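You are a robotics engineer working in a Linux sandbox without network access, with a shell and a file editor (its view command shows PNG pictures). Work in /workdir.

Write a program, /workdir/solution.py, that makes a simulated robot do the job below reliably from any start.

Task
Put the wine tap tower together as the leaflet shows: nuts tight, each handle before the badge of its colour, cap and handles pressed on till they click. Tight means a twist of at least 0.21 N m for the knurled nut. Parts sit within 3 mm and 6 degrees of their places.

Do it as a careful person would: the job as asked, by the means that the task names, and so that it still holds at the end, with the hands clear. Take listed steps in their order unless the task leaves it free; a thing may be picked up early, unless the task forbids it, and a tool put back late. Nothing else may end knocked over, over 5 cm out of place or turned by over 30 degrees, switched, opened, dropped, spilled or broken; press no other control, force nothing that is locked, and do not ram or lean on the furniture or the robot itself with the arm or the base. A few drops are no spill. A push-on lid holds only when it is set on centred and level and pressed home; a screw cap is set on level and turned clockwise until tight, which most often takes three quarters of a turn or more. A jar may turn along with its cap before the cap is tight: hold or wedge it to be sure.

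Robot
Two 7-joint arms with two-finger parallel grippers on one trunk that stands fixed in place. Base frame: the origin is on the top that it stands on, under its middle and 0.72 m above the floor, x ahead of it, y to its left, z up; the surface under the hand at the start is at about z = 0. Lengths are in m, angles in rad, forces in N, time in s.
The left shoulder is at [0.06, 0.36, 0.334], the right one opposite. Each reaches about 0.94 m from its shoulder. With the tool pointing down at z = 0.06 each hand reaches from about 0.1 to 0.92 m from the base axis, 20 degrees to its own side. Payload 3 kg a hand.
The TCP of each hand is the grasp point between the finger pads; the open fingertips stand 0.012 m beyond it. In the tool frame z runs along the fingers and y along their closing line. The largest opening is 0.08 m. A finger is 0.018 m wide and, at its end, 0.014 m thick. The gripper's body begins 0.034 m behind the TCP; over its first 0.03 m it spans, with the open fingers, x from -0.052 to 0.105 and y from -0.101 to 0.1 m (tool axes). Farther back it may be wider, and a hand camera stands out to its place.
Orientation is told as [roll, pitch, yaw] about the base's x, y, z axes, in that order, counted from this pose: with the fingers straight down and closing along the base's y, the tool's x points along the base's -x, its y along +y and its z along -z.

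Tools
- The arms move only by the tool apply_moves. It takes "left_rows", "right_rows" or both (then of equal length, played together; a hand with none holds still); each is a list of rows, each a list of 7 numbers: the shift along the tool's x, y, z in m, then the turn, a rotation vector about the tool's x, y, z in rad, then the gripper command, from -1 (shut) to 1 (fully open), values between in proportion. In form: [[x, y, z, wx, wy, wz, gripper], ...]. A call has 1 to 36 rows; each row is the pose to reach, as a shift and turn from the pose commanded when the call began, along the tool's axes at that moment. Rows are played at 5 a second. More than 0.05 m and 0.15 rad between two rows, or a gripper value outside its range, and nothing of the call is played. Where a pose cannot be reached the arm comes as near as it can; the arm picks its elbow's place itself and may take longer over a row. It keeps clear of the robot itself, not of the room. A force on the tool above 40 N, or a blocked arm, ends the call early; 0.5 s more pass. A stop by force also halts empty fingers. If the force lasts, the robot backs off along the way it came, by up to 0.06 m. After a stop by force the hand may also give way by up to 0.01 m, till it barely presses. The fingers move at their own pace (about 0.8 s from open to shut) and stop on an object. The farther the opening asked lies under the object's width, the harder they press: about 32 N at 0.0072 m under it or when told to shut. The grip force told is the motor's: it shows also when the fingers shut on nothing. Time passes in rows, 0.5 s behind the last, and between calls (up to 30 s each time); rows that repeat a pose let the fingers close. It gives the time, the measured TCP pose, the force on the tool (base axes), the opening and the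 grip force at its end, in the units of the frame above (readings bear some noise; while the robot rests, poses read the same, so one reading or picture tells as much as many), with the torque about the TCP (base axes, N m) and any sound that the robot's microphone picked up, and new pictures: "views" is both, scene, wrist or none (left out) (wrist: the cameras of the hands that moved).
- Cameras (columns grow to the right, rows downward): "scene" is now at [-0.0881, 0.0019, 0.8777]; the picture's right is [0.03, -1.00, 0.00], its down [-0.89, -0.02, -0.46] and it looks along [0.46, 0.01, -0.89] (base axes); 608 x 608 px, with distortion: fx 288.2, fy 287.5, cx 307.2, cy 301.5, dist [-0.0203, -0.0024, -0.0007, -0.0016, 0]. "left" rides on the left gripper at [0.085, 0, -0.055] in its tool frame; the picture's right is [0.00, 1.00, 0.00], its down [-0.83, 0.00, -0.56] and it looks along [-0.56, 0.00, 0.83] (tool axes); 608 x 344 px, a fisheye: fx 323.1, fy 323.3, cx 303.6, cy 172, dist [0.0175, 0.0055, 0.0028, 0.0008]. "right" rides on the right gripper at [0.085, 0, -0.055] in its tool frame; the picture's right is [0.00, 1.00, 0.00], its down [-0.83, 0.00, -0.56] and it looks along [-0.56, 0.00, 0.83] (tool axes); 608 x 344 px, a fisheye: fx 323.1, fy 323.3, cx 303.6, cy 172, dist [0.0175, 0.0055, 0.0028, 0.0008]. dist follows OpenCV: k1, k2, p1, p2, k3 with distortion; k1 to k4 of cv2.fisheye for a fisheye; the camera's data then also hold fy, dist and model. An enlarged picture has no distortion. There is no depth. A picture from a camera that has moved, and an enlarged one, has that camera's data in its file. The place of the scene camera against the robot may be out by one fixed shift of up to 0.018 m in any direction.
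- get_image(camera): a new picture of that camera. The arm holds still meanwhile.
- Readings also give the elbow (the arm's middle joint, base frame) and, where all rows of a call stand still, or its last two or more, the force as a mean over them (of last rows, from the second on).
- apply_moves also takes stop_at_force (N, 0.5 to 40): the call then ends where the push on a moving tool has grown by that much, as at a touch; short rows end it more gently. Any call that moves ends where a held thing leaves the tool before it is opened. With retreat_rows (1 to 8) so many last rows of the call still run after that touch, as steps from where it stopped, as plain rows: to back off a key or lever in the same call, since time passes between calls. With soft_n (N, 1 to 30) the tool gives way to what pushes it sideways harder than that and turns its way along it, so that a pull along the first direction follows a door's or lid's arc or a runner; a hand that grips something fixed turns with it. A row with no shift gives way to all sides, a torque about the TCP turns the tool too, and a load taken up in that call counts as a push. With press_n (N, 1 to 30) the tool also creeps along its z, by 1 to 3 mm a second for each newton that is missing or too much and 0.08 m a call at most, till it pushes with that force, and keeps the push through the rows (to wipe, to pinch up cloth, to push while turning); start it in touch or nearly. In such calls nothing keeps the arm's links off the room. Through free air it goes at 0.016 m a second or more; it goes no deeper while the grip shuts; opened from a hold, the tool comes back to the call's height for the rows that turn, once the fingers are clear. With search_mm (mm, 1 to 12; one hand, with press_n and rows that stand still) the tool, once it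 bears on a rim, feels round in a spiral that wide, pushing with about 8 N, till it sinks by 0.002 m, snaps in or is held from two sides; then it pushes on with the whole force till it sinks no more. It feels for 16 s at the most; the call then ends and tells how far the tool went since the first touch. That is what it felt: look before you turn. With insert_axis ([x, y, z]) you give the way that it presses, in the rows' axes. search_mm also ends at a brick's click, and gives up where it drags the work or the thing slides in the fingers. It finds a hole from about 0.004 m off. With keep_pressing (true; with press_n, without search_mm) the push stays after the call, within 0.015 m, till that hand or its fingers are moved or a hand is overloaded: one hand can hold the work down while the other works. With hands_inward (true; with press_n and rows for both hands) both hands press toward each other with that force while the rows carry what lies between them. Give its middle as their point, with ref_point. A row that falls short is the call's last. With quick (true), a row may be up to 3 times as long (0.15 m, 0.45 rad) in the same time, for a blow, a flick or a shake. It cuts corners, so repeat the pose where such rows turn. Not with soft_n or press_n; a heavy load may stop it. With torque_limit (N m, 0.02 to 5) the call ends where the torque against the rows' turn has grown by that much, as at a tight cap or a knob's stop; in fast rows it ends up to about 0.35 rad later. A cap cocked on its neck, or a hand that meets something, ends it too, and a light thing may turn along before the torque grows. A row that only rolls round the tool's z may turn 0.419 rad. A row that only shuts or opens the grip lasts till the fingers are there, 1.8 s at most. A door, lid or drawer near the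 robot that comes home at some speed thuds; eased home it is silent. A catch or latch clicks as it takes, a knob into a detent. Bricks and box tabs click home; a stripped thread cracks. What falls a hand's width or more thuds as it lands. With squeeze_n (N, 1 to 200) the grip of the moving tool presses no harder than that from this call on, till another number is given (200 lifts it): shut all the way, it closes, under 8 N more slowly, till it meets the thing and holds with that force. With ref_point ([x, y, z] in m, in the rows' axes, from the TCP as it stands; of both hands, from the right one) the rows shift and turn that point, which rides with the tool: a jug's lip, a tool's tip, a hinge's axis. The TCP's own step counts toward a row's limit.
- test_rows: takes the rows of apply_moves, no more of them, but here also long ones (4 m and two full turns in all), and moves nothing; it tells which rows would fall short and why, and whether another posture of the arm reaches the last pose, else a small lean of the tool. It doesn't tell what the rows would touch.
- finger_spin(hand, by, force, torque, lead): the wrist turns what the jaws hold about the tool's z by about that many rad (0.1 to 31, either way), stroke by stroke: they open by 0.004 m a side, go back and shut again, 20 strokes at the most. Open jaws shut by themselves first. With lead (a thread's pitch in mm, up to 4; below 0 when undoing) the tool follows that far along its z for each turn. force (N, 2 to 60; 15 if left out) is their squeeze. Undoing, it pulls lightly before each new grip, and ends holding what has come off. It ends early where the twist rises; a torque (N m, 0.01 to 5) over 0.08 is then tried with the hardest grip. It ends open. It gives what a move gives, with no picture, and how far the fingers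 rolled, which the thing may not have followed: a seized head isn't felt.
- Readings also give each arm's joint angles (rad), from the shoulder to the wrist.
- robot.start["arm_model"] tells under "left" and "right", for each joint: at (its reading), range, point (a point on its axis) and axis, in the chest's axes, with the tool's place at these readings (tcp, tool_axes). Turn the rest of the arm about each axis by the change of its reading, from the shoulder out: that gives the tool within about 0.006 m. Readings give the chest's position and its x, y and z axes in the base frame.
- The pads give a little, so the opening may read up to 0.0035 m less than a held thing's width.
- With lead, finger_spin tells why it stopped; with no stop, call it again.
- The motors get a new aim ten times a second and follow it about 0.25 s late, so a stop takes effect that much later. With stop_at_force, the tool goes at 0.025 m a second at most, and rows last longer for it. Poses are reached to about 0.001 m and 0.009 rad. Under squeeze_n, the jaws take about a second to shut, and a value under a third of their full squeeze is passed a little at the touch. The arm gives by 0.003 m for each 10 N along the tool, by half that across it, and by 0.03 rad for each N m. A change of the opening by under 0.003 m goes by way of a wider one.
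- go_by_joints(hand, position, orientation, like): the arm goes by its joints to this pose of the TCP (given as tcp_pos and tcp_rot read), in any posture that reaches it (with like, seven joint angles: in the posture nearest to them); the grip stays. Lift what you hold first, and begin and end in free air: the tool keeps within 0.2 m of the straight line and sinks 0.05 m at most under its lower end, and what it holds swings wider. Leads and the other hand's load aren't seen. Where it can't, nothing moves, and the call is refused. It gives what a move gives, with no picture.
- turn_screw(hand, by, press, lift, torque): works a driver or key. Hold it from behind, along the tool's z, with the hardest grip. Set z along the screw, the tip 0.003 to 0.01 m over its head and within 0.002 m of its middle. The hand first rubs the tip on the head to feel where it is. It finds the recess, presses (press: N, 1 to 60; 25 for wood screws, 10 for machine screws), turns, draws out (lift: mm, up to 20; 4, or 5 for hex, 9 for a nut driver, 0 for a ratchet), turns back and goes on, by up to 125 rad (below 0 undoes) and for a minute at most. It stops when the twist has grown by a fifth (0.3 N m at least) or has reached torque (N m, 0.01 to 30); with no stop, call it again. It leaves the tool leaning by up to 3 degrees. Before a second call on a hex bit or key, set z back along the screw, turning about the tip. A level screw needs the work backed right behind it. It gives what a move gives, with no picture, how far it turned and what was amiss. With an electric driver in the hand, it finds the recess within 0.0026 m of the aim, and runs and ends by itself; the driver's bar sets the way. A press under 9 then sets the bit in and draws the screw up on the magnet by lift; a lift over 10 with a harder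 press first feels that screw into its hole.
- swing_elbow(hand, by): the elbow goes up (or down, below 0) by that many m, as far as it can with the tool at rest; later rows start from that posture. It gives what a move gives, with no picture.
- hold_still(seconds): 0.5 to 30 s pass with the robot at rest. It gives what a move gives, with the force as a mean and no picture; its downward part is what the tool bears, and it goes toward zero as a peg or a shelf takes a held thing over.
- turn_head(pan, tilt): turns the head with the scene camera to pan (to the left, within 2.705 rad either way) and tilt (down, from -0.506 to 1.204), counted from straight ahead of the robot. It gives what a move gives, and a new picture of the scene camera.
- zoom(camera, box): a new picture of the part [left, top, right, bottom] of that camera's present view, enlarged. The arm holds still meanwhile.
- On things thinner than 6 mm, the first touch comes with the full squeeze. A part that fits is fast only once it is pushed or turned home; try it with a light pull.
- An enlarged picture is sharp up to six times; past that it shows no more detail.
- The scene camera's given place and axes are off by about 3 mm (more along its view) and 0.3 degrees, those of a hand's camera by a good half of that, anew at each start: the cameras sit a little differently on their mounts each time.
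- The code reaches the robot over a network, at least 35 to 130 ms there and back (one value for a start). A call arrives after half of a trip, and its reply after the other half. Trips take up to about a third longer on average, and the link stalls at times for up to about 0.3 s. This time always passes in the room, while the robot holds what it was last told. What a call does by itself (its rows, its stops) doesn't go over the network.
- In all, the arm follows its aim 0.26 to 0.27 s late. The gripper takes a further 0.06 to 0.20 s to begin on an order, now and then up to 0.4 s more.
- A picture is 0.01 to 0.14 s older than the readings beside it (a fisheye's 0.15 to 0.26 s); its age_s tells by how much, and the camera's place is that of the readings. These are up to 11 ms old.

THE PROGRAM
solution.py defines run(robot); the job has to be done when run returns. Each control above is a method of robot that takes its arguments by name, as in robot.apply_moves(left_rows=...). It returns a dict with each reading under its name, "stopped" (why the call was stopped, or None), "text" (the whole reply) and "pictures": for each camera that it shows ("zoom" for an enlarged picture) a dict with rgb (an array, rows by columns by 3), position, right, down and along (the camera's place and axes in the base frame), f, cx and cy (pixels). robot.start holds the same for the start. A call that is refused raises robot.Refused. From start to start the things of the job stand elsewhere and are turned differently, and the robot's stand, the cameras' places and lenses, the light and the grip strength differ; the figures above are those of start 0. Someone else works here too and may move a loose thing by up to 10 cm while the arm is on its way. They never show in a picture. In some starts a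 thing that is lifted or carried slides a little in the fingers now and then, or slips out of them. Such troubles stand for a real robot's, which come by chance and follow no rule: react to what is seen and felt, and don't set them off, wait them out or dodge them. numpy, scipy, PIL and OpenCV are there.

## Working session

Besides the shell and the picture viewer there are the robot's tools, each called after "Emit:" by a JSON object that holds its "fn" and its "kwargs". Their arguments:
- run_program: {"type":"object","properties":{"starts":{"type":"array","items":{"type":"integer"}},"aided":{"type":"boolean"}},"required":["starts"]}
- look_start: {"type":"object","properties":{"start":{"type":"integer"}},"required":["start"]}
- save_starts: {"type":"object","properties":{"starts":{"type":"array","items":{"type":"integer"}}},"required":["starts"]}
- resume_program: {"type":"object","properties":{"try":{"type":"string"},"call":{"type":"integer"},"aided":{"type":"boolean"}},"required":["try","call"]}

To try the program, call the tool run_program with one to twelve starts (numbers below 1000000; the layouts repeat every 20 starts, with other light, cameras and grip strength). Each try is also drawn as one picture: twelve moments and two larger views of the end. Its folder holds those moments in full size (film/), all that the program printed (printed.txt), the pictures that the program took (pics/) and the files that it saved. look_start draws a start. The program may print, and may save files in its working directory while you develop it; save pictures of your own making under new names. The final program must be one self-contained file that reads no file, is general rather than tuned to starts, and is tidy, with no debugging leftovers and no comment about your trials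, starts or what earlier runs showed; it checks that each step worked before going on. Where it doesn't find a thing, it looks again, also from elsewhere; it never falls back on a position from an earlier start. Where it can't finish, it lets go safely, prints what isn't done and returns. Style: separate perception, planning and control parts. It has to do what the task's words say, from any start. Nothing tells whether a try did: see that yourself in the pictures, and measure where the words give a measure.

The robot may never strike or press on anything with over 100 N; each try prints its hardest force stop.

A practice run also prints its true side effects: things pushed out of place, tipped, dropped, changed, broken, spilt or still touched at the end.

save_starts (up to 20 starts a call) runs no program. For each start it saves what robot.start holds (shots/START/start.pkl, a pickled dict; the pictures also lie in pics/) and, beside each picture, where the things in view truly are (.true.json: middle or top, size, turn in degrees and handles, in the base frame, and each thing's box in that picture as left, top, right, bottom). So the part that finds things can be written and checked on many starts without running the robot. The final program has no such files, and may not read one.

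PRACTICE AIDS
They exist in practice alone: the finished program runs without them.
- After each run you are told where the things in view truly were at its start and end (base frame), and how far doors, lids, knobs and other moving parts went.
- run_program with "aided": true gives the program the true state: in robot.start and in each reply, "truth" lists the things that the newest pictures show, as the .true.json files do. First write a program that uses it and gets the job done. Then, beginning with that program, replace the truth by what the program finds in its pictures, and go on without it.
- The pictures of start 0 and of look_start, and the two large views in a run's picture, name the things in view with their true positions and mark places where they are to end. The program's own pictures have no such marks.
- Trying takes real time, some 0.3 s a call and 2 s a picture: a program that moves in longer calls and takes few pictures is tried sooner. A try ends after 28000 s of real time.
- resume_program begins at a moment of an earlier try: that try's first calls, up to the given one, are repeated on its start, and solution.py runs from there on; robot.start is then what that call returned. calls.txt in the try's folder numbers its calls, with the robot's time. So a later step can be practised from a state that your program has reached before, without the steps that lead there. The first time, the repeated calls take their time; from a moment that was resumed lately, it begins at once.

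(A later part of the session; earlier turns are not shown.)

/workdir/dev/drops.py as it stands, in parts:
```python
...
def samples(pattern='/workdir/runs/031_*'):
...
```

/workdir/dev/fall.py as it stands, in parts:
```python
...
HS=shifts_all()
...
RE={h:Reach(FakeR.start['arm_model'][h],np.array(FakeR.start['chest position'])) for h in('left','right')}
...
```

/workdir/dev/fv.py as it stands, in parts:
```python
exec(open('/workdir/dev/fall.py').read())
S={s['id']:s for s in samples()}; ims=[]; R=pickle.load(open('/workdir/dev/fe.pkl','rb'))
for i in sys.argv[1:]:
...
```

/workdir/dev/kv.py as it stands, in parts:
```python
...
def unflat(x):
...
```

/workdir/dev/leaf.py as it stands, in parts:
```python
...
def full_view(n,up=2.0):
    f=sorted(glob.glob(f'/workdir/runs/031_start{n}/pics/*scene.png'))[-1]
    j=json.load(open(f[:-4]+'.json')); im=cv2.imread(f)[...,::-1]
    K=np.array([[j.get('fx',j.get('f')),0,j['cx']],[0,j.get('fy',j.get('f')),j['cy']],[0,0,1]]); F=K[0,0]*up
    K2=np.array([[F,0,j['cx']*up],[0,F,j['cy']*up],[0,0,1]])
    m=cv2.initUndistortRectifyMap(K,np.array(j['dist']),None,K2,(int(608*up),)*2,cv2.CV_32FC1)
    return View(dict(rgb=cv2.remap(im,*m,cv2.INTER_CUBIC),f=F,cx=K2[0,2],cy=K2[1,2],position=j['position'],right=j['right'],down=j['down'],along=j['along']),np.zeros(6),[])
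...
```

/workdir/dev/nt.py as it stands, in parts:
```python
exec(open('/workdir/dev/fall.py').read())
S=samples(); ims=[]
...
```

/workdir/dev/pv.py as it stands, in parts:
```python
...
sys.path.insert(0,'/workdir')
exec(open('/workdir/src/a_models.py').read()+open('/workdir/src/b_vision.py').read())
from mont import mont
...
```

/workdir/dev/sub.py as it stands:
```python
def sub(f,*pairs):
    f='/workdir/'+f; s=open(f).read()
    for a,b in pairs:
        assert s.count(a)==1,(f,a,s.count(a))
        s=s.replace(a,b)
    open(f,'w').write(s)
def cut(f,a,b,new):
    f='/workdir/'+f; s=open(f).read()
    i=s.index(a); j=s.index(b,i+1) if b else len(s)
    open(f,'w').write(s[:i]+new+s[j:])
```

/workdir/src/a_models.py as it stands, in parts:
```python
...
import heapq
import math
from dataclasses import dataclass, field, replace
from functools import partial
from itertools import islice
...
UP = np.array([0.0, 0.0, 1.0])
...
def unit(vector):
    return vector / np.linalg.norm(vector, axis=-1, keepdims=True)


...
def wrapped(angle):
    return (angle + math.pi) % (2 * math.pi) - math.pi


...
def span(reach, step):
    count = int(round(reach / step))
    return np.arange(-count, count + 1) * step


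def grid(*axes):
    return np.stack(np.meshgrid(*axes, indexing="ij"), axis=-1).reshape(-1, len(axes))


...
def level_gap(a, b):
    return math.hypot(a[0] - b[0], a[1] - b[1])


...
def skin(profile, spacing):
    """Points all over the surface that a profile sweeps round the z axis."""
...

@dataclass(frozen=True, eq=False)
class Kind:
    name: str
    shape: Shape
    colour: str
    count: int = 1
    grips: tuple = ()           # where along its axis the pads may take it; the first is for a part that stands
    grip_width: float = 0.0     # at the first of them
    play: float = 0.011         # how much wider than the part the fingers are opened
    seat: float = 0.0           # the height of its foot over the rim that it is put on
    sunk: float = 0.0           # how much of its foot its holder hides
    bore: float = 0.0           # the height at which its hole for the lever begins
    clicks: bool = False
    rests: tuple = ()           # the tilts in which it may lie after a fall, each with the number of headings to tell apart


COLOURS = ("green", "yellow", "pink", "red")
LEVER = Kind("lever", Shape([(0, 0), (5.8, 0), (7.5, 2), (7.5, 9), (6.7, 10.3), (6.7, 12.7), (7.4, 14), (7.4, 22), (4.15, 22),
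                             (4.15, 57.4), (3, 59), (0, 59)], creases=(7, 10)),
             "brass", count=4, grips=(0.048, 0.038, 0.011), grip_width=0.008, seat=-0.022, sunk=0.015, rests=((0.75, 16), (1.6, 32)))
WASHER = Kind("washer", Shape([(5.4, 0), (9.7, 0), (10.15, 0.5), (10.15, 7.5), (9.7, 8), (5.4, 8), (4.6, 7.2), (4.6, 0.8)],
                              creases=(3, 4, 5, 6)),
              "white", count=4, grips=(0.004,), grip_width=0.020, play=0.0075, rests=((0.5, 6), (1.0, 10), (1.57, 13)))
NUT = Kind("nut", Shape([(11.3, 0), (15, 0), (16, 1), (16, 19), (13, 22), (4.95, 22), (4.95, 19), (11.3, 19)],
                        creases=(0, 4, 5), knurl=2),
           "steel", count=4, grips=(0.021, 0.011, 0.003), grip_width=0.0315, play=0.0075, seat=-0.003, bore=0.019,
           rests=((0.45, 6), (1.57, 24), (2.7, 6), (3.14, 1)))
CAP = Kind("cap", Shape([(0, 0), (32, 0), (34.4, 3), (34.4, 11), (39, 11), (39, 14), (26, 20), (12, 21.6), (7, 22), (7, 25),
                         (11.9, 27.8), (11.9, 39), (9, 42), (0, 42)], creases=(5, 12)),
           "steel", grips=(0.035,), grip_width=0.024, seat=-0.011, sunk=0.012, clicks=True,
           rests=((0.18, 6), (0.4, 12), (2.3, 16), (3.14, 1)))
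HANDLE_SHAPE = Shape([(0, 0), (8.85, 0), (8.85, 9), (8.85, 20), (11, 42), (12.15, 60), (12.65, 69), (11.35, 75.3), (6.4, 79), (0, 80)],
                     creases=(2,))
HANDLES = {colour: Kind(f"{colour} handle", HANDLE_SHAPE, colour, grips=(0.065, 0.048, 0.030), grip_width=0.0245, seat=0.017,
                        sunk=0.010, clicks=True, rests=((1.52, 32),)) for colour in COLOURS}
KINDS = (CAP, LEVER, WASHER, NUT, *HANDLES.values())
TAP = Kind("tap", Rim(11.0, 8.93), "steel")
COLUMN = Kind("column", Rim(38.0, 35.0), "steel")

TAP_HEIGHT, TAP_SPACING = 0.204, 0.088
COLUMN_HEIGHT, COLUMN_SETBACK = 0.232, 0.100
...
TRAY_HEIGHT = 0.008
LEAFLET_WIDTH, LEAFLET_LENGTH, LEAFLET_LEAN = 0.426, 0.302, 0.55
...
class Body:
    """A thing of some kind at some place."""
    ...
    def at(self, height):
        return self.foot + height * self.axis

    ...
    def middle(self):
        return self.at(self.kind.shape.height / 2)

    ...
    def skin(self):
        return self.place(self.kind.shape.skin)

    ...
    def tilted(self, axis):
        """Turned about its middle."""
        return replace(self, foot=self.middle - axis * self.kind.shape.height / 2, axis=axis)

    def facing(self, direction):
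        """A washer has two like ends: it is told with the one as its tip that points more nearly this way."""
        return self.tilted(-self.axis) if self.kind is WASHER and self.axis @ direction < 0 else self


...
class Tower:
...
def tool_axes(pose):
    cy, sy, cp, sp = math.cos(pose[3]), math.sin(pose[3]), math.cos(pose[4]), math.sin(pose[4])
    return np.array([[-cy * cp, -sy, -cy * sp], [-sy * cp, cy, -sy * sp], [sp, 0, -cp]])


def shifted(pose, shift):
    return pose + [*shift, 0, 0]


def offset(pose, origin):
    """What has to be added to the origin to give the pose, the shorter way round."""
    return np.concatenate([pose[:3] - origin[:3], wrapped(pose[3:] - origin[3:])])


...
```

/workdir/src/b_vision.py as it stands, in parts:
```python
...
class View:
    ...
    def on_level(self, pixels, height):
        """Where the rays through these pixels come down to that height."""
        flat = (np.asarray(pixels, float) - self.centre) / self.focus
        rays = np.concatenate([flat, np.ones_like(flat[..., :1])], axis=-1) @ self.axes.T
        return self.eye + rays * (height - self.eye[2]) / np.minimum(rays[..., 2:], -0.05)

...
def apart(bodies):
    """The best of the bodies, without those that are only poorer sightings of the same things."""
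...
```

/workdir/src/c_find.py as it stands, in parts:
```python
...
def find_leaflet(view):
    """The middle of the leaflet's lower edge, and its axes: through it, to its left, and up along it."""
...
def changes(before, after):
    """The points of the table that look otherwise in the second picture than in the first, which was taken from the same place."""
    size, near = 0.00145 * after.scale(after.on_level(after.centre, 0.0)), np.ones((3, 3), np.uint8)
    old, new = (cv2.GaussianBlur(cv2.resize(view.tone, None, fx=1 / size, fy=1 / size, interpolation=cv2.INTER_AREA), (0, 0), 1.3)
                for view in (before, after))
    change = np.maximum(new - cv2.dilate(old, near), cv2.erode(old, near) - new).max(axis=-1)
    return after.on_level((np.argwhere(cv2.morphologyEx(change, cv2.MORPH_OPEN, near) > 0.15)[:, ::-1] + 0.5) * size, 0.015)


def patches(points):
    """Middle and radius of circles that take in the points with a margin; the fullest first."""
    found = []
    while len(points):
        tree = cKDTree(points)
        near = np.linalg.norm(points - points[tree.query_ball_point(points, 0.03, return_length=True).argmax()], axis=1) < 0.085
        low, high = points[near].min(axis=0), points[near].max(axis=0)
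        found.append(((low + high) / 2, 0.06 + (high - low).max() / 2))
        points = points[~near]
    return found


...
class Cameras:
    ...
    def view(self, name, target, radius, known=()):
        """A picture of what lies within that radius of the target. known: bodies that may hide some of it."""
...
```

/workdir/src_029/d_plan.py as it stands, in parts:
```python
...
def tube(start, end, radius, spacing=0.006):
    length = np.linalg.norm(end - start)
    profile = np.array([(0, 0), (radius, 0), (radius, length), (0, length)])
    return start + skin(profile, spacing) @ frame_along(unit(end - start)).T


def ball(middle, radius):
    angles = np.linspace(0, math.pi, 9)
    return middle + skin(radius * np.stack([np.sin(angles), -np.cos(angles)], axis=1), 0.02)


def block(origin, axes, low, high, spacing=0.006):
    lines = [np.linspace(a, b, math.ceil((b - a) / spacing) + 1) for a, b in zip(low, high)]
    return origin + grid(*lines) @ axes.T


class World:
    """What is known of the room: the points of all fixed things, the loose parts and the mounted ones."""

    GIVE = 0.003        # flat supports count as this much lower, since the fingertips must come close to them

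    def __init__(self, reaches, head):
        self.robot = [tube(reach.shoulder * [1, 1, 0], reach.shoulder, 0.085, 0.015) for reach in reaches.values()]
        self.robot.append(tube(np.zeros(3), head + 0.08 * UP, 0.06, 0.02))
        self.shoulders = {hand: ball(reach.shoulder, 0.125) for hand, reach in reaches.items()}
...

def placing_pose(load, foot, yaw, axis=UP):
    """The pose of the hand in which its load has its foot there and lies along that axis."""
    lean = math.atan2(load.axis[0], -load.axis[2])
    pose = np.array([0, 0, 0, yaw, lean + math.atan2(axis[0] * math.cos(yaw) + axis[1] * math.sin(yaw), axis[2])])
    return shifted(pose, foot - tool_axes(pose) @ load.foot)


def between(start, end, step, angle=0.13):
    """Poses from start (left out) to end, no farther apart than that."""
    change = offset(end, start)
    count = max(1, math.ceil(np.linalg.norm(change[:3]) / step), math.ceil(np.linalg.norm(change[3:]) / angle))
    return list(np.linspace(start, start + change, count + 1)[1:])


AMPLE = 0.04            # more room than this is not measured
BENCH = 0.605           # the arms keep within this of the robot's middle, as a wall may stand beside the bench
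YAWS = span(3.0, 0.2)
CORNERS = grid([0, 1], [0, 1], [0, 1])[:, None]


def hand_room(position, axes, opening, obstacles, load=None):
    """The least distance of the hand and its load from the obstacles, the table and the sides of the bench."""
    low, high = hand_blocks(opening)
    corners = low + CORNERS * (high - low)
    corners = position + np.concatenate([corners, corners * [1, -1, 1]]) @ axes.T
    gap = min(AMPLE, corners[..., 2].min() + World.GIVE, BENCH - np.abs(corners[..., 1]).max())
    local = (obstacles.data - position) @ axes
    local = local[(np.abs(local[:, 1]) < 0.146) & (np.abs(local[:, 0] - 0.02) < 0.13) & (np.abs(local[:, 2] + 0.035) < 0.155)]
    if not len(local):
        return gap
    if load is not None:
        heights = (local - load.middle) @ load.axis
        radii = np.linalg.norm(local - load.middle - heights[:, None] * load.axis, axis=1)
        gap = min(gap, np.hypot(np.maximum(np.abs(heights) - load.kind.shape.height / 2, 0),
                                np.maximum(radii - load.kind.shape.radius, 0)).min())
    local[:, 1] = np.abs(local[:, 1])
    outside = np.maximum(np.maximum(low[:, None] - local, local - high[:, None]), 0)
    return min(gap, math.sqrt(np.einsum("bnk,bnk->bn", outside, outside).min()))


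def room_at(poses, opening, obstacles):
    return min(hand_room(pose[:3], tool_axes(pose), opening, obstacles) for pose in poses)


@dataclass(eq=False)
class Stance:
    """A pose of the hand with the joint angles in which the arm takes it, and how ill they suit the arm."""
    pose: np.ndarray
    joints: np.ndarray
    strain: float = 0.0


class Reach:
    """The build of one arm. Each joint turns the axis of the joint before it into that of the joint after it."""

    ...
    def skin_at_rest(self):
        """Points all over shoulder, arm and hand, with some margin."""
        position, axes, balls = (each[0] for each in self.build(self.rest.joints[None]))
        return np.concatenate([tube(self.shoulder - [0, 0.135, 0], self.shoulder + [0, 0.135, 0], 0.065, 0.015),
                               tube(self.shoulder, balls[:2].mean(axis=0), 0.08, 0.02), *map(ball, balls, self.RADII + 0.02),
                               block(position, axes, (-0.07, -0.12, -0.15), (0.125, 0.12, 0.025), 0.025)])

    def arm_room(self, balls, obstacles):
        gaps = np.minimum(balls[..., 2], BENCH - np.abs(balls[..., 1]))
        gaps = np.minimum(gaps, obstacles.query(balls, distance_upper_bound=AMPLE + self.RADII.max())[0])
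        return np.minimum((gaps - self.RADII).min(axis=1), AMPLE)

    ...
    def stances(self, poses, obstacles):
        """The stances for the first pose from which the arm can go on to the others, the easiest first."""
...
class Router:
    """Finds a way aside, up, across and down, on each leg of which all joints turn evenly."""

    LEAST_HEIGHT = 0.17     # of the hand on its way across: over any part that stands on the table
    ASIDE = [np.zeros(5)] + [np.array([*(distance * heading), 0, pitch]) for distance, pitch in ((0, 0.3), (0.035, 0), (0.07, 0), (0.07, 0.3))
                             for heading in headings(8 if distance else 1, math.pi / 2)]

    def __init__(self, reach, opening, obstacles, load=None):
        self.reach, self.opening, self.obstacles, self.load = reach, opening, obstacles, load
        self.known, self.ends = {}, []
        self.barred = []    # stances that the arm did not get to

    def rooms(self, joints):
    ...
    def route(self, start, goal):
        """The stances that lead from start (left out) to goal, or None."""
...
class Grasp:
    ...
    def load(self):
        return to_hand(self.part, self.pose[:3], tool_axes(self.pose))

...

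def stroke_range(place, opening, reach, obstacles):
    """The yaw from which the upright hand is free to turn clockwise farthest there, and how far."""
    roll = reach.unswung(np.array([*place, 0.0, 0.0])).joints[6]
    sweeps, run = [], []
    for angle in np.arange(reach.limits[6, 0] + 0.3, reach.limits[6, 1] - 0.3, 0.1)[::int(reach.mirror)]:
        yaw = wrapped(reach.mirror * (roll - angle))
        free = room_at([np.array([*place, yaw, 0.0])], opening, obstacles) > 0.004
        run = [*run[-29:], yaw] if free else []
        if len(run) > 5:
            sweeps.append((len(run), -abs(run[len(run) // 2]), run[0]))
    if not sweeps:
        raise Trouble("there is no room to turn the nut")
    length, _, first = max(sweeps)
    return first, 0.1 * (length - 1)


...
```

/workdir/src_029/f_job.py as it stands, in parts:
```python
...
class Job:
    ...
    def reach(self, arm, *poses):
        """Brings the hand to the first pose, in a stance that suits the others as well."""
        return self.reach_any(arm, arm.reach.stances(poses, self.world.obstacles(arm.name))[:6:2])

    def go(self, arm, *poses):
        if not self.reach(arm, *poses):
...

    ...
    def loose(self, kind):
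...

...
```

```bash
cd /workdir && python3 - <<'EOF'
exec(open('dev/sub.py').read())
cut('src/c_find.py','    size, near = 0.00145','def patches','''    near = np.ones((3, 3), np.uint8)
    old, new = (cv2.GaussianBlur(view.tone, (0, 0), 1.3) for view in (before, after))
    change = np.maximum(new - cv2.dilate(old, near), cv2.erode(old, near) - new).max(axis=-1)
    return after.on_level(np.argwhere(cv2.morphologyEx(change, cv2.MORPH_OPEN, near) > 0.15)[:, ::-1], 0.015)


''')
cut('src/d_plan.py','class World:','def placing_pose','''AMPLE = 0.04                    # more room than this is not measured
BENCH_SIDE, BENCH_BACK = 0.605, 0.72    # the arms keep within these, as a wall may stand beside the bench and a ledge behind it


class World:
    """What is known of the room: the points of all fixed things, the loose parts and the mounted ones."""

    GIVE = 0.003        # flat supports count as this much lower, since the fingertips must come close to them

    def __init__(self, reaches, head):
        self.room = [tube(reach.shoulder * [1, 1, 0], reach.shoulder, 0.085, 0.015) for reach in reaches.values()]
        self.room += [tube(np.zeros(3), head + 0.08 * UP, 0.06, 0.02), tube(np.zeros(3), 0.18 * UP, 0.092, 0.015),
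                      grid([BENCH_BACK], span(BENCH_SIDE, 0.012), np.linspace(0, 0.16, 14))]
        self.shoulders = {hand: ball(reach.shoulder, 0.125) for hand, reach in reaches.items()}
        self.resting = {hand: reach.skin_at_rest() for hand, reach in reaches.items()}
        self.tower, self.leaflet, self.holders, self.loose, self.mounted = [], [], [], [], []

    def set_tower(self, tower):
        axes, self.tower = tower.axes, []
        back, left = axes[:, 0], axes[:, 1]
        for tap in tower.taps:
            rim = tap.foot
            self.tower += [tube(rim - 0.015 * UP, rim, 0.011, 0.004), tube(rim - 0.05 * UP, rim - 0.012 * UP, 0.015),
                           tube(rim - 0.027 * UP, rim - 0.027 * UP + 0.07 * back, 0.016),
                           block(rim, axes, (-0.041, -0.008, -0.078), (-0.024, 0.008, -0.035)),
                           block(rim, axes, (-0.030, -0.008, -0.050), (-0.010, 0.008, -0.028)),
                           block(rim, axes, (0.052, -0.037, -0.012), (0.060, 0.037, 0.025))]
        top = tower.column.foot
        base, bar = top * [1, 1, 0], top - 0.054 * UP
        drip_tray = (-0.220, -0.180), (-0.062, 0.180)
        self.tower += [tube(base, top, 0.038, 0.008), tube(bar - 0.176 * left, bar + 0.176 * left, 0.034, 0.008),
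                       tube(base, base + (0.005 - self.GIVE) * UP, 0.056, 0.008),
                       block(base + (0.0125 - self.GIVE) * UP, axes, *((*corner, 0) for corner in drip_tray), 0.008),
                       fence(base, axes, *drip_tray, 0.018 - self.GIVE / 2)]

    def set_leaflet(self, foot, axes):
        """The sheet, and the space under it, where its stand is."""
        sheet = block(foot, axes, (-0.002, -LEAFLET_WIDTH / 2, 0), (-0.002, LEAFLET_WIDTH / 2, LEAFLET_LENGTH), 0.01)
        self.leaflet = [sheet, np.linspace(sheet[::7], sheet[::7] * [1, 1, 0], 8).reshape(-1, 3)]

    def add_holders(self, tower):
        """The trays, which are where the parts stand in them."""
        standing = [part for part in self.loose if part.tilt < 0.1]
        levers = [part.foot * [1, 1, 0] for part in standing if part.kind is LEVER]
        handles = [part.foot * [1, 1, 0] for part in standing if part.kind.shape is HANDLE_SHAPE]
        plate = TRAY_HEIGHT - self.GIVE
        axes = row_axes(levers, tower.axes)
        for spot in levers:
            peg = spot - 0.080 * axes[:, 0]
            self.holders += [block(spot, axes, (-0.104, -0.026, plate), (0.024, 0.026, plate)),
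                             block((spot + 0.008 * unit(np.mean(levers, axis=0) - spot + 1e-9)), axes, (-0.015, -0.026, 0.016), (0.015, 0.026, 0.022), 0.005),
                             tube(peg + TRAY_HEIGHT * UP, peg + (0.016 - self.GIVE / 2) * UP, 0.0078, 0.003),
                             tube(peg + 0.016 * UP, peg + 0.024 * UP, 0.004, 0.003)]
        axes = row_axes(handles, tower.axes)
        for spot in handles:
            self.holders += [block(spot, axes, (-0.104, -0.026, plate), (0.124, 0.026, plate)),
                             tube(spot + TRAY_HEIGHT * UP, spot + 0.020 * UP, 0.004, 0.003)]
        ring = skin(np.array([(0.035, 0.0), (0.041, 0.0), (0.041, 0.009), (0.035, 0.009)]), 0.005)
        self.holders += [part.foot + ring for part in standing if part.kind is CAP]

    def obstacles(self, hand=None, without=()):
        """All points but those of some parts; if they are for a hand, also its own shoulder and the other arm at rest."""
        bodies = [body.skin for body in self.loose + self.mounted if body not in without]
        arms = [self.shoulders[name] if name == hand else self.resting[name] for name in self.resting if hand]
        return cKDTree(np.concatenate(self.room + self.tower + self.leaflet + self.holders + bodies + arms))

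    def parts(self, kind):
        return [part for part in self.loose if part.kind is kind]

    def spare(self, kind):
        """How many parts of this kind have to be loose."""
        return kind.count - sum(part.kind is kind for part in self.mounted)

    def missing(self):
        return [kind for kind in KINDS if len(self.parts(kind)) < self.spare(kind)]

    def note(self, parts):
        """Takes in sightings. Of each kind only so many are believed as there can be."""
        self.loose = apart(self.loose + parts)
        self.loose = [part for kind in KINDS for part in self.parts(kind)[:self.spare(kind)]]

    def free_places(self, near):
        """Bare places on the table, the best first: not far off, and with nothing tall about."""
        points = self.obstacles().data
        places = grid(np.arange(0.12, BENCH_BACK - 0.1, 0.02), span(BENCH_SIDE - 0.15, 0.02), [0])
        bare, roomy = (cKDTree(points[(points[:, 2] > height) & (points[:, 2] < 0.25)] * [1, 1, 0]).query(places)[0] for height in (0, 0.04))
        costs = np.linalg.norm(places - near * [1, 1, 0], axis=1) - 8 * np.minimum(roomy, 0.16) - 4 * np.minimum(bare, 0.08)
        chosen = []
        for place in places[[index for index in np.argsort(costs) if bare[index] > 0.055]]:
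            if all(level_gap(place, other) > 0.12 for other in chosen):
                chosen.append(place)
        return chosen[:4]


def row_axes(spots, usual):
    """Back, left and up of a row of holders."""
    if len(spots) < 2:
        return usual
    left = np.linalg.svd(np.array(spots) - np.mean(spots, axis=0))[2][0]
    left = left * np.sign(left @ usual[:, 1])
    return np.stack([np.cross(left, UP), left, UP], axis=1)


def to_hand(body, position, axes):
    return replace(body, foot=(body.foot - position) @ axes, axis=body.axis @ axes, sunk=0.0)


def from_hand(load, position, axes):
    return replace(load, foot=position + axes @ load.foot, axis=axes @ load.axis)


def upright_pitch(load):
    """The pitch of the hand at which its load stands upright."""
    return math.atan2(load.axis[0], -load.axis[2])


''')
cut('src/d_plan.py','def placing_pose','def between','')
sub('src/d_plan.py',
('''AMPLE = 0.04            # more room than this is not measured
BENCH = 0.605           # the arms keep within this of the robot's middle, as a wall may stand beside the bench
''',''),
('BENCH - np.abs(corners','BENCH_SIDE - np.abs(corners'),('BENCH - np.abs(balls','BENCH_SIDE - np.abs(balls'),
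('''    return origin + grid(*lines) @ axes.T
''','''    return origin + grid(*lines) @ axes.T


def fence(origin, axes, low, high, height):
    """The upper edge of a rim round a rectangle."""
    points = block(np.zeros(3), np.eye(3), (*low, height), (*high, height), 0.004)
    return origin + points[(np.isclose(points[:, :2], low) | np.isclose(points[:, :2], high)).any(axis=1)] @ axes.T
'''),
('((0, 0.3), (0.035, 0), (0.07, 0), (0.07, 0.3))','((0, 0.3), (0.035, 0), (0.07, 0), (0.07, 0.3), (0.12, 0))'),
)
cut('src/d_plan.py','@dataclass\nclass Seat','def stroke_range','''@dataclass
class Seat:
    """Where a part belongs: the place of its foot, the middle of the rim or tip that it meets first, and how deep it is hidden."""
    kind: Kind
    foot: np.ndarray
    mouth: np.ndarray
    sunk: float = 0.0

    SKEW = 0.16         # how far from square to the fingers' closing line the part may lie when it is taken

    @property
    def body(self):
        return Body(self.kind, self.foot, sunk=self.sunk)

    def cost(self, grasp):
        """How ill a grasp suits this goal."""
        lean = upright_pitch(grasp.load)
        if abs(lean) > (1.25 if self.kind.shape.height > 0.05 else 0.75) or grasp.station < min(0.03, self.kind.grips[0]):
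            return math.inf
        return abs(lean - 0.15) + 4 * abs(grasp.load.axis[1]) + level_gap(grasp.part.middle, self.foot)

    def way_in(self, load, yaw):
        """Poses of the hand with its load well over the mouth, close over it, just past it, and home."""
        pose = np.array([0, 0, 0, yaw, upright_pitch(load)])
        feet = self.mouth + 0.028 * UP, self.mouth + 0.005 * UP, self.mouth - (self.kind.bore + 0.003) * UP, self.foot
        return [shifted(pose, foot - tool_axes(pose) @ load.foot) for foot in feet]

    def choices(self, load, yaw):
        yield self.way_in(load, yaw), 0.0

    def catches(self, part):
        """Whether the part is so far in, or on, that it stays there when it is let go."""
        return part.foot[2] + self.kind.bore < self.mouth[2] - 0.010

    def holds(self, part):
        return part.foot[2] > self.foot[2] - 0.005 and level_gap(part.foot, self.foot) < 0.01


@dataclass
class Siding:
    """Free places on the table, where a part can be put out of the way, or so that it can be taken up better."""
    places: list

    SKEW = 1.0
    PITCHES = np.linspace(-0.45, 0.85, 14)      # at which the fingers can reach the table

    def unrest(self, load, pitch):
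        """How far the load is, at this pitch, from the attitude that it is to have: upright, unless it is long and would topple."""
        tilt = from_hand(load, np.zeros(3), tool_axes([0, 0, 0, 0, pitch])).facing(UP).tilt
        stands = load.kind.shape.height < 0.05 or load.kind.clicks and tilt < 0.02
        return tilt if stands else 0.2 + abs(tilt - math.pi / 2)

    def best_pitch(self, load):
        pitches = [np.clip(upright_pitch(load), *self.PITCHES[[0, -1]]), *self.PITCHES]
        return min(pitches, key=lambda pitch: self.unrest(load, pitch) + 0.1 * abs(pitch))

    def cost(self, grasp):
        return 2 * self.unrest(grasp.load, self.best_pitch(grasp.load)) + 1.5 * min(abs(grasp.load.axis[1]), 1.3 - abs(grasp.load.axis[1]))

    def choices(self, load, yaw):
        pose = np.array([0, 0, 0, yaw, self.best_pitch(load)])
        part = from_hand(load, np.zeros(3), tool_axes(pose))
        for rank, place in enumerate(self.places):
            down = shifted(pose, place - [*part.middle[:2], min(part.lowest, -tip_depth(pose[4]))])
            yield [shifted(down, 0.04 * UP), down], 0.25 * rank


def goal_stances(load, opening, goal, reach, obstacles, near):
    """The stances from which the hand can put its load into a seat or siding and let go; the best first, and yaws near that one."""
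    options = []
    for yaw in [near, *YAWS]:
        for way, cost in goal.choices(load, yaw):
            room = room_at(way, opening, obstacles)
            for stance in reach.stances([way[0], way[-1]], obstacles)[:1] if room > 0.0008 else ():
                options.append((cost + stance.strain + 0.1 * abs(wrapped(yaw - near)) + 0.1 * abs(yaw) + 100 * max(0.0, 0.008 - room), stance))
    return [stance for _, stance in sorted(options, key=lambda option: option[0])]


def tip_depth(pitch):
    """How far below the tool's point the fingers end."""
    return 0.012 * math.cos(pitch) + 0.009 * abs(math.sin(pitch))


class Grasp:
    """How a hand takes a part: the pads go round it at a station of its axis, but their tips stay above what it rests on."""

    def __init__(self, part, station, yaw, pitch, slanting):
        """slanting: whether the hand comes and leaves along its fingers rather than straight from above."""
        self.pose, self.slanting = np.array([*part.at(station), yaw, pitch]), slanting
        axes, points = tool_axes(self.pose), part.skin
        self.pose[:3] -= 0.002 * axes[:, 2]
        self.pose[2] = max(self.pose[2], points[:, 2].min() + 0.001 + tip_depth(pitch))
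        self.above = shifted(self.pose, -0.04 * axes[:, 2] if slanting else max(0.036, points[:, 2].max() + 0.026 - self.pose[2]) * UP)
        self.part, self.station = part.facing(-axes[:, 2]), station
        self.load = to_hand(self.part, self.pose[:3], axes)
        x, y, z = np.abs((points - self.pose[:3]) @ axes + [0, 0, 0.1]).T - [[0], [0], [0.1]]
        self.width = 2 * y[(x < 0.0095) & (z < 0.012)].max(initial=0)
        self.opening = self.width + part.kind.play
        self.fits = 0.006 < self.width < 0.06 and not ((x < 0.035) & (z < -0.028)).any()
        self.hand, self.cost = "", 0.0

    def resembles(self, other):
        change = offset(self.pose, other.pose)
        return self.hand == other.hand and np.linalg.norm(change[:3]) < 0.015 and np.linalg.norm(change[3:] * [1, 2]) < 0.5


def grasps(part, goal, obstacles):
    """The ways in which a hand has room to take the part for that goal."""
    yaws, stations = YAWS, part.kind.grips[:1]
    if part.tilt > 0.1:
        yaws, stations = wrapped(math.atan2(part.axis[1], part.axis[0]) + np.arange(0, 2 * math.pi - 0.01, math.pi / 24)), part.kind.grips
    for station, yaw, pitch in grid(stations, yaws, np.arange(-4.5 if part.tilt > 0.1 else -4, 9) / 10):
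        if abs(part.axis[1] * math.cos(yaw) - part.axis[0] * math.sin(yaw)) > goal.SKEW:
            continue
        for slanting in (False, True):
            grasp = Grasp(part, station, yaw, pitch, slanting)
            if not grasp.fits or room_at([grasp.pose], grasp.opening, obstacles) < 0.0008 or (cost := goal.cost(grasp)) == math.inf:
                break
            room = room_at([grasp.pose, *between(grasp.pose, grasp.above, 0.012)], grasp.opening, obstacles)
            if room > 0.0008:
                grasp.cost = cost + 0.3 * abs(pitch) + 0.15 * abs(yaw) + 250 * max(0.0, 0.004 - room) + 40 * max(0.0, 0.010 - room)
                yield grasp
            if room > 0.0008 or part.sunk:
                break


def easiest_first(options, reaches, world):
    """The grasps that their arms can reach, each with its stance. An arm's strain is only worked out where it may matter."""
    obstacles = {hand: world.obstacles(hand) for hand in reaches}
    queue = [(option.cost, index, None) for index, option in enumerate(options)]
    heapq.heapify(queue)
    while queue:
        cost, index, stance = heapq.heappop(queue)
        option = options[index]
        if stance is not None:
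            yield option, stance
        else:
            for stance in reaches[option.hand].stances([option.above, option.pose], obstacles[option.hand])[:1]:
                heapq.heappush(queue, (cost + stance.strain, index, stance))


def choose_grasp(parts, goal, world, arms, failures):
    """The best grasp with which to bring one of the parts to the goal, or None. failures: grasps that did not work."""
    options, rejected = [], []
    for part in parts:
        for grasp in grasps(part, goal, world.obstacles(without=[part])):
            for hand, arm in arms.items():
                option = copy(grasp)
                option.hand = hand
                option.cost += (2 * level_gap(part.middle, arm.reach.shoulder) + 4 * max(0.0, 0.85 - part.score)
                                + 2 * sum(map(option.resembles, failures)))
                options.append((option, part))
    sources = {option: part for option, part in options}
    for grasp, stance in easiest_first(list(sources), {hand: arm.reach for hand, arm in arms.items()}, world):
        if sum(map(grasp.resembles, rejected)) < 3:
            arm, others = arms[grasp.hand], world.obstacles(grasp.hand, without=[sources[grasp]])
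            empty, laden = Router(arm.reach, grasp.opening, world.obstacles(grasp.hand)), Router(arm.reach, grasp.width, others, grasp.load)
            ends = goal_stances(grasp.load, grasp.opening, goal, arm.reach, others, grasp.pose[3])[:2]
            if any(laden.route(stance, end) for end in ends) and empty.route(arm.stance, stance):
                return grasp
            rejected.append(grasp)
        if len(rejected) > 40:
            break
    return None


''')
sub('src/a_models.py',('import math\n','import math\nfrom copy import copy\n'))
EOF
cat > dev/plan.py <<'EOF'
"""offline: feasibility of recovery grasps on the drop samples"""
exec(open('/workdir/dev/fall.py').read())
from multiprocessing import Pool
S=samples(); R=pickle.load(open('/workdir/dev/fe.pkl','rb'))
def kind_of(n):
    for k,v in (('lever',LEVER),('washer',WASHER),('nut',NUT)):
        if k in n: return v
    return HANDLES[n.split()[0]] if 'handle' in n else None
def true_body(t,seen=()):
    k=kind_of(t['name']); c=np.array(t['centre']); a=math.radians(t['tilt']); h=math.radians(t['yaw']-90)
    b=Body(k,c-UP*k.shape.height/2,score=1)
    if t['tilt']<4: b.sunk=k.sunk; return b
    if not 80<t['tilt']<100:
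        m=[s for s in seen if s.kind is k and np.linalg.norm(s.middle-c)<0.012]
        if m: h=math.atan2(m[0].axis[1],m[0].axis[0])+math.pi*(k is WASHER and t['tilt']>90)
        elif k is WASHER: h=math.atan2(c[1]-min((0.292,0.344,0.396,0.448),key=lambda y:abs(y-c[1])),c[0]-0.264)
    return b.tilted(np.array([math.sin(a)*math.cos(h),math.sin(a)*math.sin(h),math.cos(a)])).facing(UP)
TOWER=Tower([Body(TAP,np.array([0.334,y,0.204])) for y in (0.182,0.094,0.006,-0.082)],Body(COLUMN,np.array([0.434,0.05,0.232])),list(COLOURS))
if not os.path.exists('/workdir/dev/lf.pkl'):
    L={}
    for n in HS:
        v=full_view(n,1.0); v.eye=v.eye+HS[n]; L[n]=find_leaflet(v); print(n,L[n][0],math.atan2(-L[n][1][0,1],L[n][1][1,1]))
    pickle.dump(L,open('/workdir/dev/lf.pkl','wb'))
LF=pickle.load(open('/workdir/dev/lf.pkl','rb'))
class A:
    def __init__(s,h): s.name=h; s.reach=RE[h]; s.stance=RE[h].rest
ARMS={h:A(h) for h in RE}
def scene(s,alone=True):
    n=int(s['id'].split('.')[0]); w=World(RE,np.array([-0.088,0,0.878])); w.set_tower(TOWER); w.set_leaflet(*LF[n])
    first=next(x for x in S if x['id'].split('.')[0]==str(n))['before']
    cap=Body(CAP,np.array([0.402,-0.25,0.009]),sunk=CAP.sunk,score=1)
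    w.loose=[true_body(t) for t in first if kind_of(t['name'])]+[cap]; w.add_holders(TOWER)
    seen=[unflat(b) for b,_ in R[s['id']][0]]; t=s['truth']
    if s['kind'] is CAP:
        if not seen: return w,None
        part=seen[0]
    else:
        if not t or not 0<t['centre'][2]<0.12: return w,None
        part=true_body(t,seen); part.sunk=0
    order=[CAP,LEVER,WASHER,NUT]
    near=lambda t,l:any(o['name']==t['name'] and np.linalg.norm(np.array(t['centre'])-o['centre'])<0.004 for o in l)
    rest=[true_body(x) for x in s['now'] if kind_of(x['name']) and near(x,first)]
    if s['kind'].shape is HANDLE_SHAPE: rest=[b for b in rest if b.kind.shape is HANDLE_SHAPE]
    if s['kind'] is NUT: rest=[b for b in rest if b.kind not in(LEVER,WASHER)]
    w.loose=[b for b in rest if np.linalg.norm(b.middle-part.middle)>0.004]+[part]
    return w,part
def seat_for(w,kind,n):
    rim=TOWER.taps[n].foot
    if kind is CAP: r=TOWER.column.foot; return Seat(CAP,r+CAP.seat*UP,r,CAP.sunk)
    w.mounted=[Body(CAP,TOWER.column.foot+CAP.seat*UP)]+[Body(LEVER,t.foot+LEVER.seat*UP) for i,t in enumerate(TOWER.taps) if kind is not LEVER or i<n]
    if kind.shape is HANDLE_SHAPE: w.mounted+=[Body(kind,t.foot+kind.seat*UP) for t in TOWER.taps[:n]]
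    if kind is LEVER: return Seat(kind,rim+kind.seat*UP,rim,0.021)
    return Seat(kind,rim+kind.seat*UP,rim+0.037*UP)
def show(g): return 'None' if g is None else f"{g.hand[0]} st {g.station*1000:.0f} {g.pose[3:].round(2)} lean {upright_pitch(g.load):.2f} skew {abs(g.load.axis[1]):.2f} w {g.width*1000:.0f} {'slant' if g.slanting else ''} c {g.cost:.1f}"
def work(i):
    s=S[i]; w,part=scene(s)
    if part is None: return
    t=time.process_time(); k=part.kind
    seat=seat_for(w,k,COLOURS.index(k.colour) if k.colour in COLOURS else 1+i%3)
    g=choose_grasp([part],seat,w,ARMS,[]); how='direct'
    if g is None:
        sd=Siding(w.free_places(part.middle)); g=choose_grasp([part],sd,w,ARMS,[]); how='aside' if g else 'NONE'
        if g: how+=f' unrest {sd.unrest(g.load,sd.best_pitch(g.load)):.2f}'
    return s['id'],k.name[-6:],how,np.round(part.middle,3),round(math.degrees(part.tilt)),round(math.degrees(math.atan2(part.axis[1],part.axis[0]))),show(g),round(time.process_time()-t)
if len(sys.argv)<2 or sys.argv[1]!='lib':
    with Pool(2) as P: O=[o for o in P.map(work,[i for i,s in enumerate(S) if len(sys.argv)<2 or s['id'] in sys.argv[1:]],1) if o]
    for o in sorted(O,key=lambda o:(o[1],o[2])):
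        if o[2]!='direct' or o[4]>30 and len(sys.argv)>1: print(*o)
    from collections import Counter
    print(Counter((o[1],o[2].split()[0]) for o in O),np.mean([o[-1] for o in O]))
EOF
export OMP_NUM_THREADS=1 OPENBLAS_NUM_THREADS=1; time python3 dev/plan.py
```

```text
0 [0.506 0.432 0.   ] 0.060000000000000005
1 [0.442 0.372 0.   ] -0.16999999999999998
2 [0.446 0.356 0.   ] 0.16999999999999998
3 [0.442 0.468 0.   ] -0.06999999999999999
4 [0.494 0.468 0.   ] -0.17999999999999997
5 [0.524 0.38  0.   ] -0.02
6 [0.472 0.456 0.   ] -0.19
7 [0.468 0.352 0.   ] 0.26
9 [0.448 0.452 0.   ] -0.26
10 [0.4   0.436 0.   ] 0.009999999999999998
11 [0.446 0.444 0.   ] 0.029999999999999995
12 [0.406 0.366 0.   ] 0.15999999999999998
0.7 handle NONE [ 0.342 -0.183  0.019] 87 116 None 4
0.9 handle NONE [ 0.356 -0.028  0.053] 0 0 None 3
1.9 handle NONE [ 0.369 -0.152  0.015] 95 51 None 3
3.7 handle NONE [ 0.432 -0.018  0.011] 86 -21 None 3
6.7 handle NONE [ 0.389 -0.131  0.011] 87 -124 None 4
6.9 handle NONE [ 0.313 -0.019  0.024] 86 98 None 3
7.9 handle NONE [ 0.407 -0.062  0.011] 86 -105 None 3
11.9 handle NONE [ 0.336 -0.147  0.011] 87 67 None 3
4.9 handle aside unrest 0.22 [ 0.344 -0.17   0.02 ] 97 92 r st 48 [ 1.74 -0.25] lean -1.94 skew 0.13 w 27  c 2.6 5
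11.7 handle aside unrest 0.22 [ 0.34  -0.336  0.019] 87 110 r st 30 [-0.44  0.65] lean 2.15 skew 0.71 w 60  c 2.4 4
9.9 handle aside unrest 0.23 [ 0.39  -0.136  0.015] 94 75 r st 30 [ 1.57 -0.25] lean -1.89 skew 0.26 w 27 slant c 2.5 5
10.7 handle aside unrest 0.23 [ 0.226 -0.086  0.024] 86 89 l st 30 [-1.59  0.55] lean 2.05 skew 0.00 w 22  c 2.1 7
12.9 handle aside unrest 0.23 [ 0.346 -0.123  0.026] 92 84 r st 30 [ 1.07 -0.35] lean -1.96 skew 0.38 w 32  c 3.2 6
1.7 handle aside unrest 0.24 [ 0.423 -0.237  0.027] 103 178 r st 30 [-0.43  0.35] lean 2.17 skew 0.37 w 32  c 2.2 5
5.7 handle aside unrest 0.24 [ 0.384 -0.247  0.026] 100 33 r st 65 [-0.2   0.45] lean -1.37 skew 0.70 w 49  c 2.5 5
3.9 handle aside unrest 0.25 [ 0.614 -0.03   0.011] 87 -179 r st 30 [0.02 0.15] lean 1.67 skew 0.00 w 21  c 2.1 7
4.4 lever NONE [0.381 0.388 0.007] 90 97 None 4
5.4 lever NONE [0.463 0.623 0.007] 90 154 None 2
7.4 lever NONE [0.338 0.125 0.02 ] 90 88 None 5
9.1 lever NONE [0.368 0.237 0.017] 68 -66 None 4
9.4 lever NONE [0.359 0.263 0.018] 70 168 None 4
10.8 lever NONE [0.381 0.211 0.007] 90 -98 None 4
12.4 lever NONE [0.42  0.272 0.026] 39 20 None 5
1.1 lever aside unrest 0.20 [0.263 0.36  0.015] 90 -180 l st 48 [-0.13  0.65] lean 2.22 skew 0.13 w 10  c 1.8 7
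2.1 lever aside unrest 0.20 [0.258 0.362 0.015] 90 -179 l st 48 [0.15 0.65] lean 2.22 skew 0.13 w 10  c 1.8 6
3.1 lever aside unrest 0.20 [0.293 0.302 0.015] 90 -46 r st 38 [2.34 0.05] lean 1.62 skew 0.00 w 8  c 2.8 7
4.1 lever aside unrest 0.20 [0.297 0.385 0.015] 90 12 r st 11 [ 1.26 -0.25] lean -1.82 skew 0.87 w 54  c 3.5 6
7.1 lever aside unrest 0.20 [0.421 0.366 0.007] 90 163 l st 48 [-0.17  0.25] lean 1.82 skew 0.13 w 10  c 1.8 6
11.4 lever aside unrest 0.20 [0.416 0.393 0.007] 90 -129 l st 38 [-0.16  0.05] lean 1.62 skew 0.87 w 59  c 2.2 5
12.1 lever aside unrest 0.20 [0.266 0.375 0.015] 90 -176 l st 38 [0.99 0.45] lean 2.02 skew 0.79 w 42  c 2.3 9
1.4 lever aside unrest 0.21 [0.286 0.39  0.015] 95 -69 l st 48 [-0.81  0.45] lean -1.22 skew 0.38 w 16  c 1.9 15
6.1 lever aside unrest 0.21 [0.415 0.393 0.007] 95 -117 l st 48 [0.05 0.25] lean 1.99 skew 0.86 w 56  c 2.1 7
6.4 lever aside unrest 0.21 [ 0.264 -0.033  0.019] 95 2 r st 11 [ 0.03 -0.15] lean -1.81 skew 0.00 w 15  c 1.5 9
10.1 lever aside unrest 0.21 [0.268 0.364 0.015] 95 -179 l st 48 [-0.11  0.55] lean 2.21 skew 0.13 w 9  c 2.3 7
3.4 lever aside unrest 0.23 [0.42  0.406 0.007] 95 -115 l st 48 [ 0.22 -0.15] lean 1.56 skew 0.79 w 50  c 2.4 4
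1.3 nut NONE [ 0.266 -0.153  0.016] 90 -89 None 7
3.3 nut NONE [ 0.304 -0.225  0.023] 90 -121 None 10
5.6 nut NONE [ 0.298 -0.35   0.019] 0 0 None 22
7.3 nut NONE [ 0.235 -0.263  0.019] 0 0 None 2
10.3 nut NONE [ 0.303 -0.277  0.023] 90 31 None 14
3.6 nut aside unrest 0.47 [ 0.302 -0.192  0.024] 90 175 l st 3 [3.05 0.65] lean -0.92 skew 0.00 w 32 slant c 3.0 10
9.6 nut aside unrest 0.57 [ 0.231 -0.217  0.024] 90 -161 l st 3 [ 0.33 -0.15] lean 1.42 skew 0.00 w 32  c 2.5 15
9.3 nut aside unrest 1.17 [ 0.294 -0.349  0.024] 90 -126 l st 21 [-3.12  0.25] lean -1.32 skew 0.79 w 52  c 5.3 10
3.8 nut aside unrest 1.84 [ 0.255 -0.277  0.019] 180 -34 l st 3 [-1.52 -0.45] lean 2.69 skew 0.00 w 32  c 5.6 13
10.6 nut aside unrest 1.86 [ 0.289 -0.156  0.016] 157 -93 l st 3 [ 0.08 -0.35] lean 2.74 skew 0.39 w 42 slant c 6.7 9
4.3 nut aside unrest 1.94 [ 0.259 -0.057  0.023] 180 0 l st 3 [-0.13 -0.35] lean 2.79 skew 0.00 w 32 slant c 5.0 24
6.6 nut aside unrest 1.94 [ 0.269 -0.406  0.011] 180 7 r st 3 [-0.92  0.75] lean -2.39 skew 0.00 w 32  c 4.8 15
0.2 washer NONE [0.348 0.119 0.017] 0 0 None 3
1.2 washer NONE [0.359 0.251 0.004] 0 0 None 3
1.8 washer NONE [0.317 0.309 0.012] 0 0 None 8
2.2 washer NONE [0.305 0.373 0.018] 90 -40 None 2
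2.8 washer NONE [0.295 0.071 0.022] 90 61 None 2
3.2 washer NONE [0.382 0.044 0.009] 7 115 None 3
5.5 washer NONE [0.301 0.158 0.022] 90 -56 None 2
6.2 washer NONE [0.35  0.057 0.017] 0 0 None 3
7.2 washer NONE [0.271 0.368 0.012] 0 0 None 2
10.2 washer NONE [0.331 0.243 0.004] 0 0 None 2
11.5 washer NONE [0.542 0.255 0.007] 0 172 None 1
3.5 washer aside unrest 0.26 [0.264 0.303 0.018] 55 -90 r st 4 [1.83 0.05] lean 0.99 skew 0.21 w 21  c 2.8 6
0.5 washer aside unrest 0.47 [0.43  0.273 0.01 ] 90 -57 l st 4 [-0.99 -0.25] lean 1.32 skew 0.00 w 20  c 2.2 5
6.8 washer aside unrest 1.38 [0.276 0.333 0.018] 90 -128 r st 4 [2.22 0.05] lean -1.52 skew 0.97 w 13  c 5.7 4
9.2 washer aside unrest 1.49 [0.195 0.382 0.01 ] 90 61 r st 4 [-0.64  0.55] lean -1.02 skew 0.99 w 10  c 5.7 12
Counter({('lever', 'aside'): 12, ('washer', 'NONE'): 11, ('cap', 'direct'): 9, ('nut', 'direct'): 9, ('handle', 'NONE'): 8, ('handle', 'aside'): 8, ('nut', 'aside'): 7, ('lever', 'NONE'): 7, ('handle', 'direct'): 6, ('nut', 'NONE'): 5, ('washer', 'direct'): 5, ('lever', 'direct'): 4, ('washer', 'aside'): 4}) 5.3052631578947365
real	4m57.008s
user	8m58.448s
sys	0m2.265s
```

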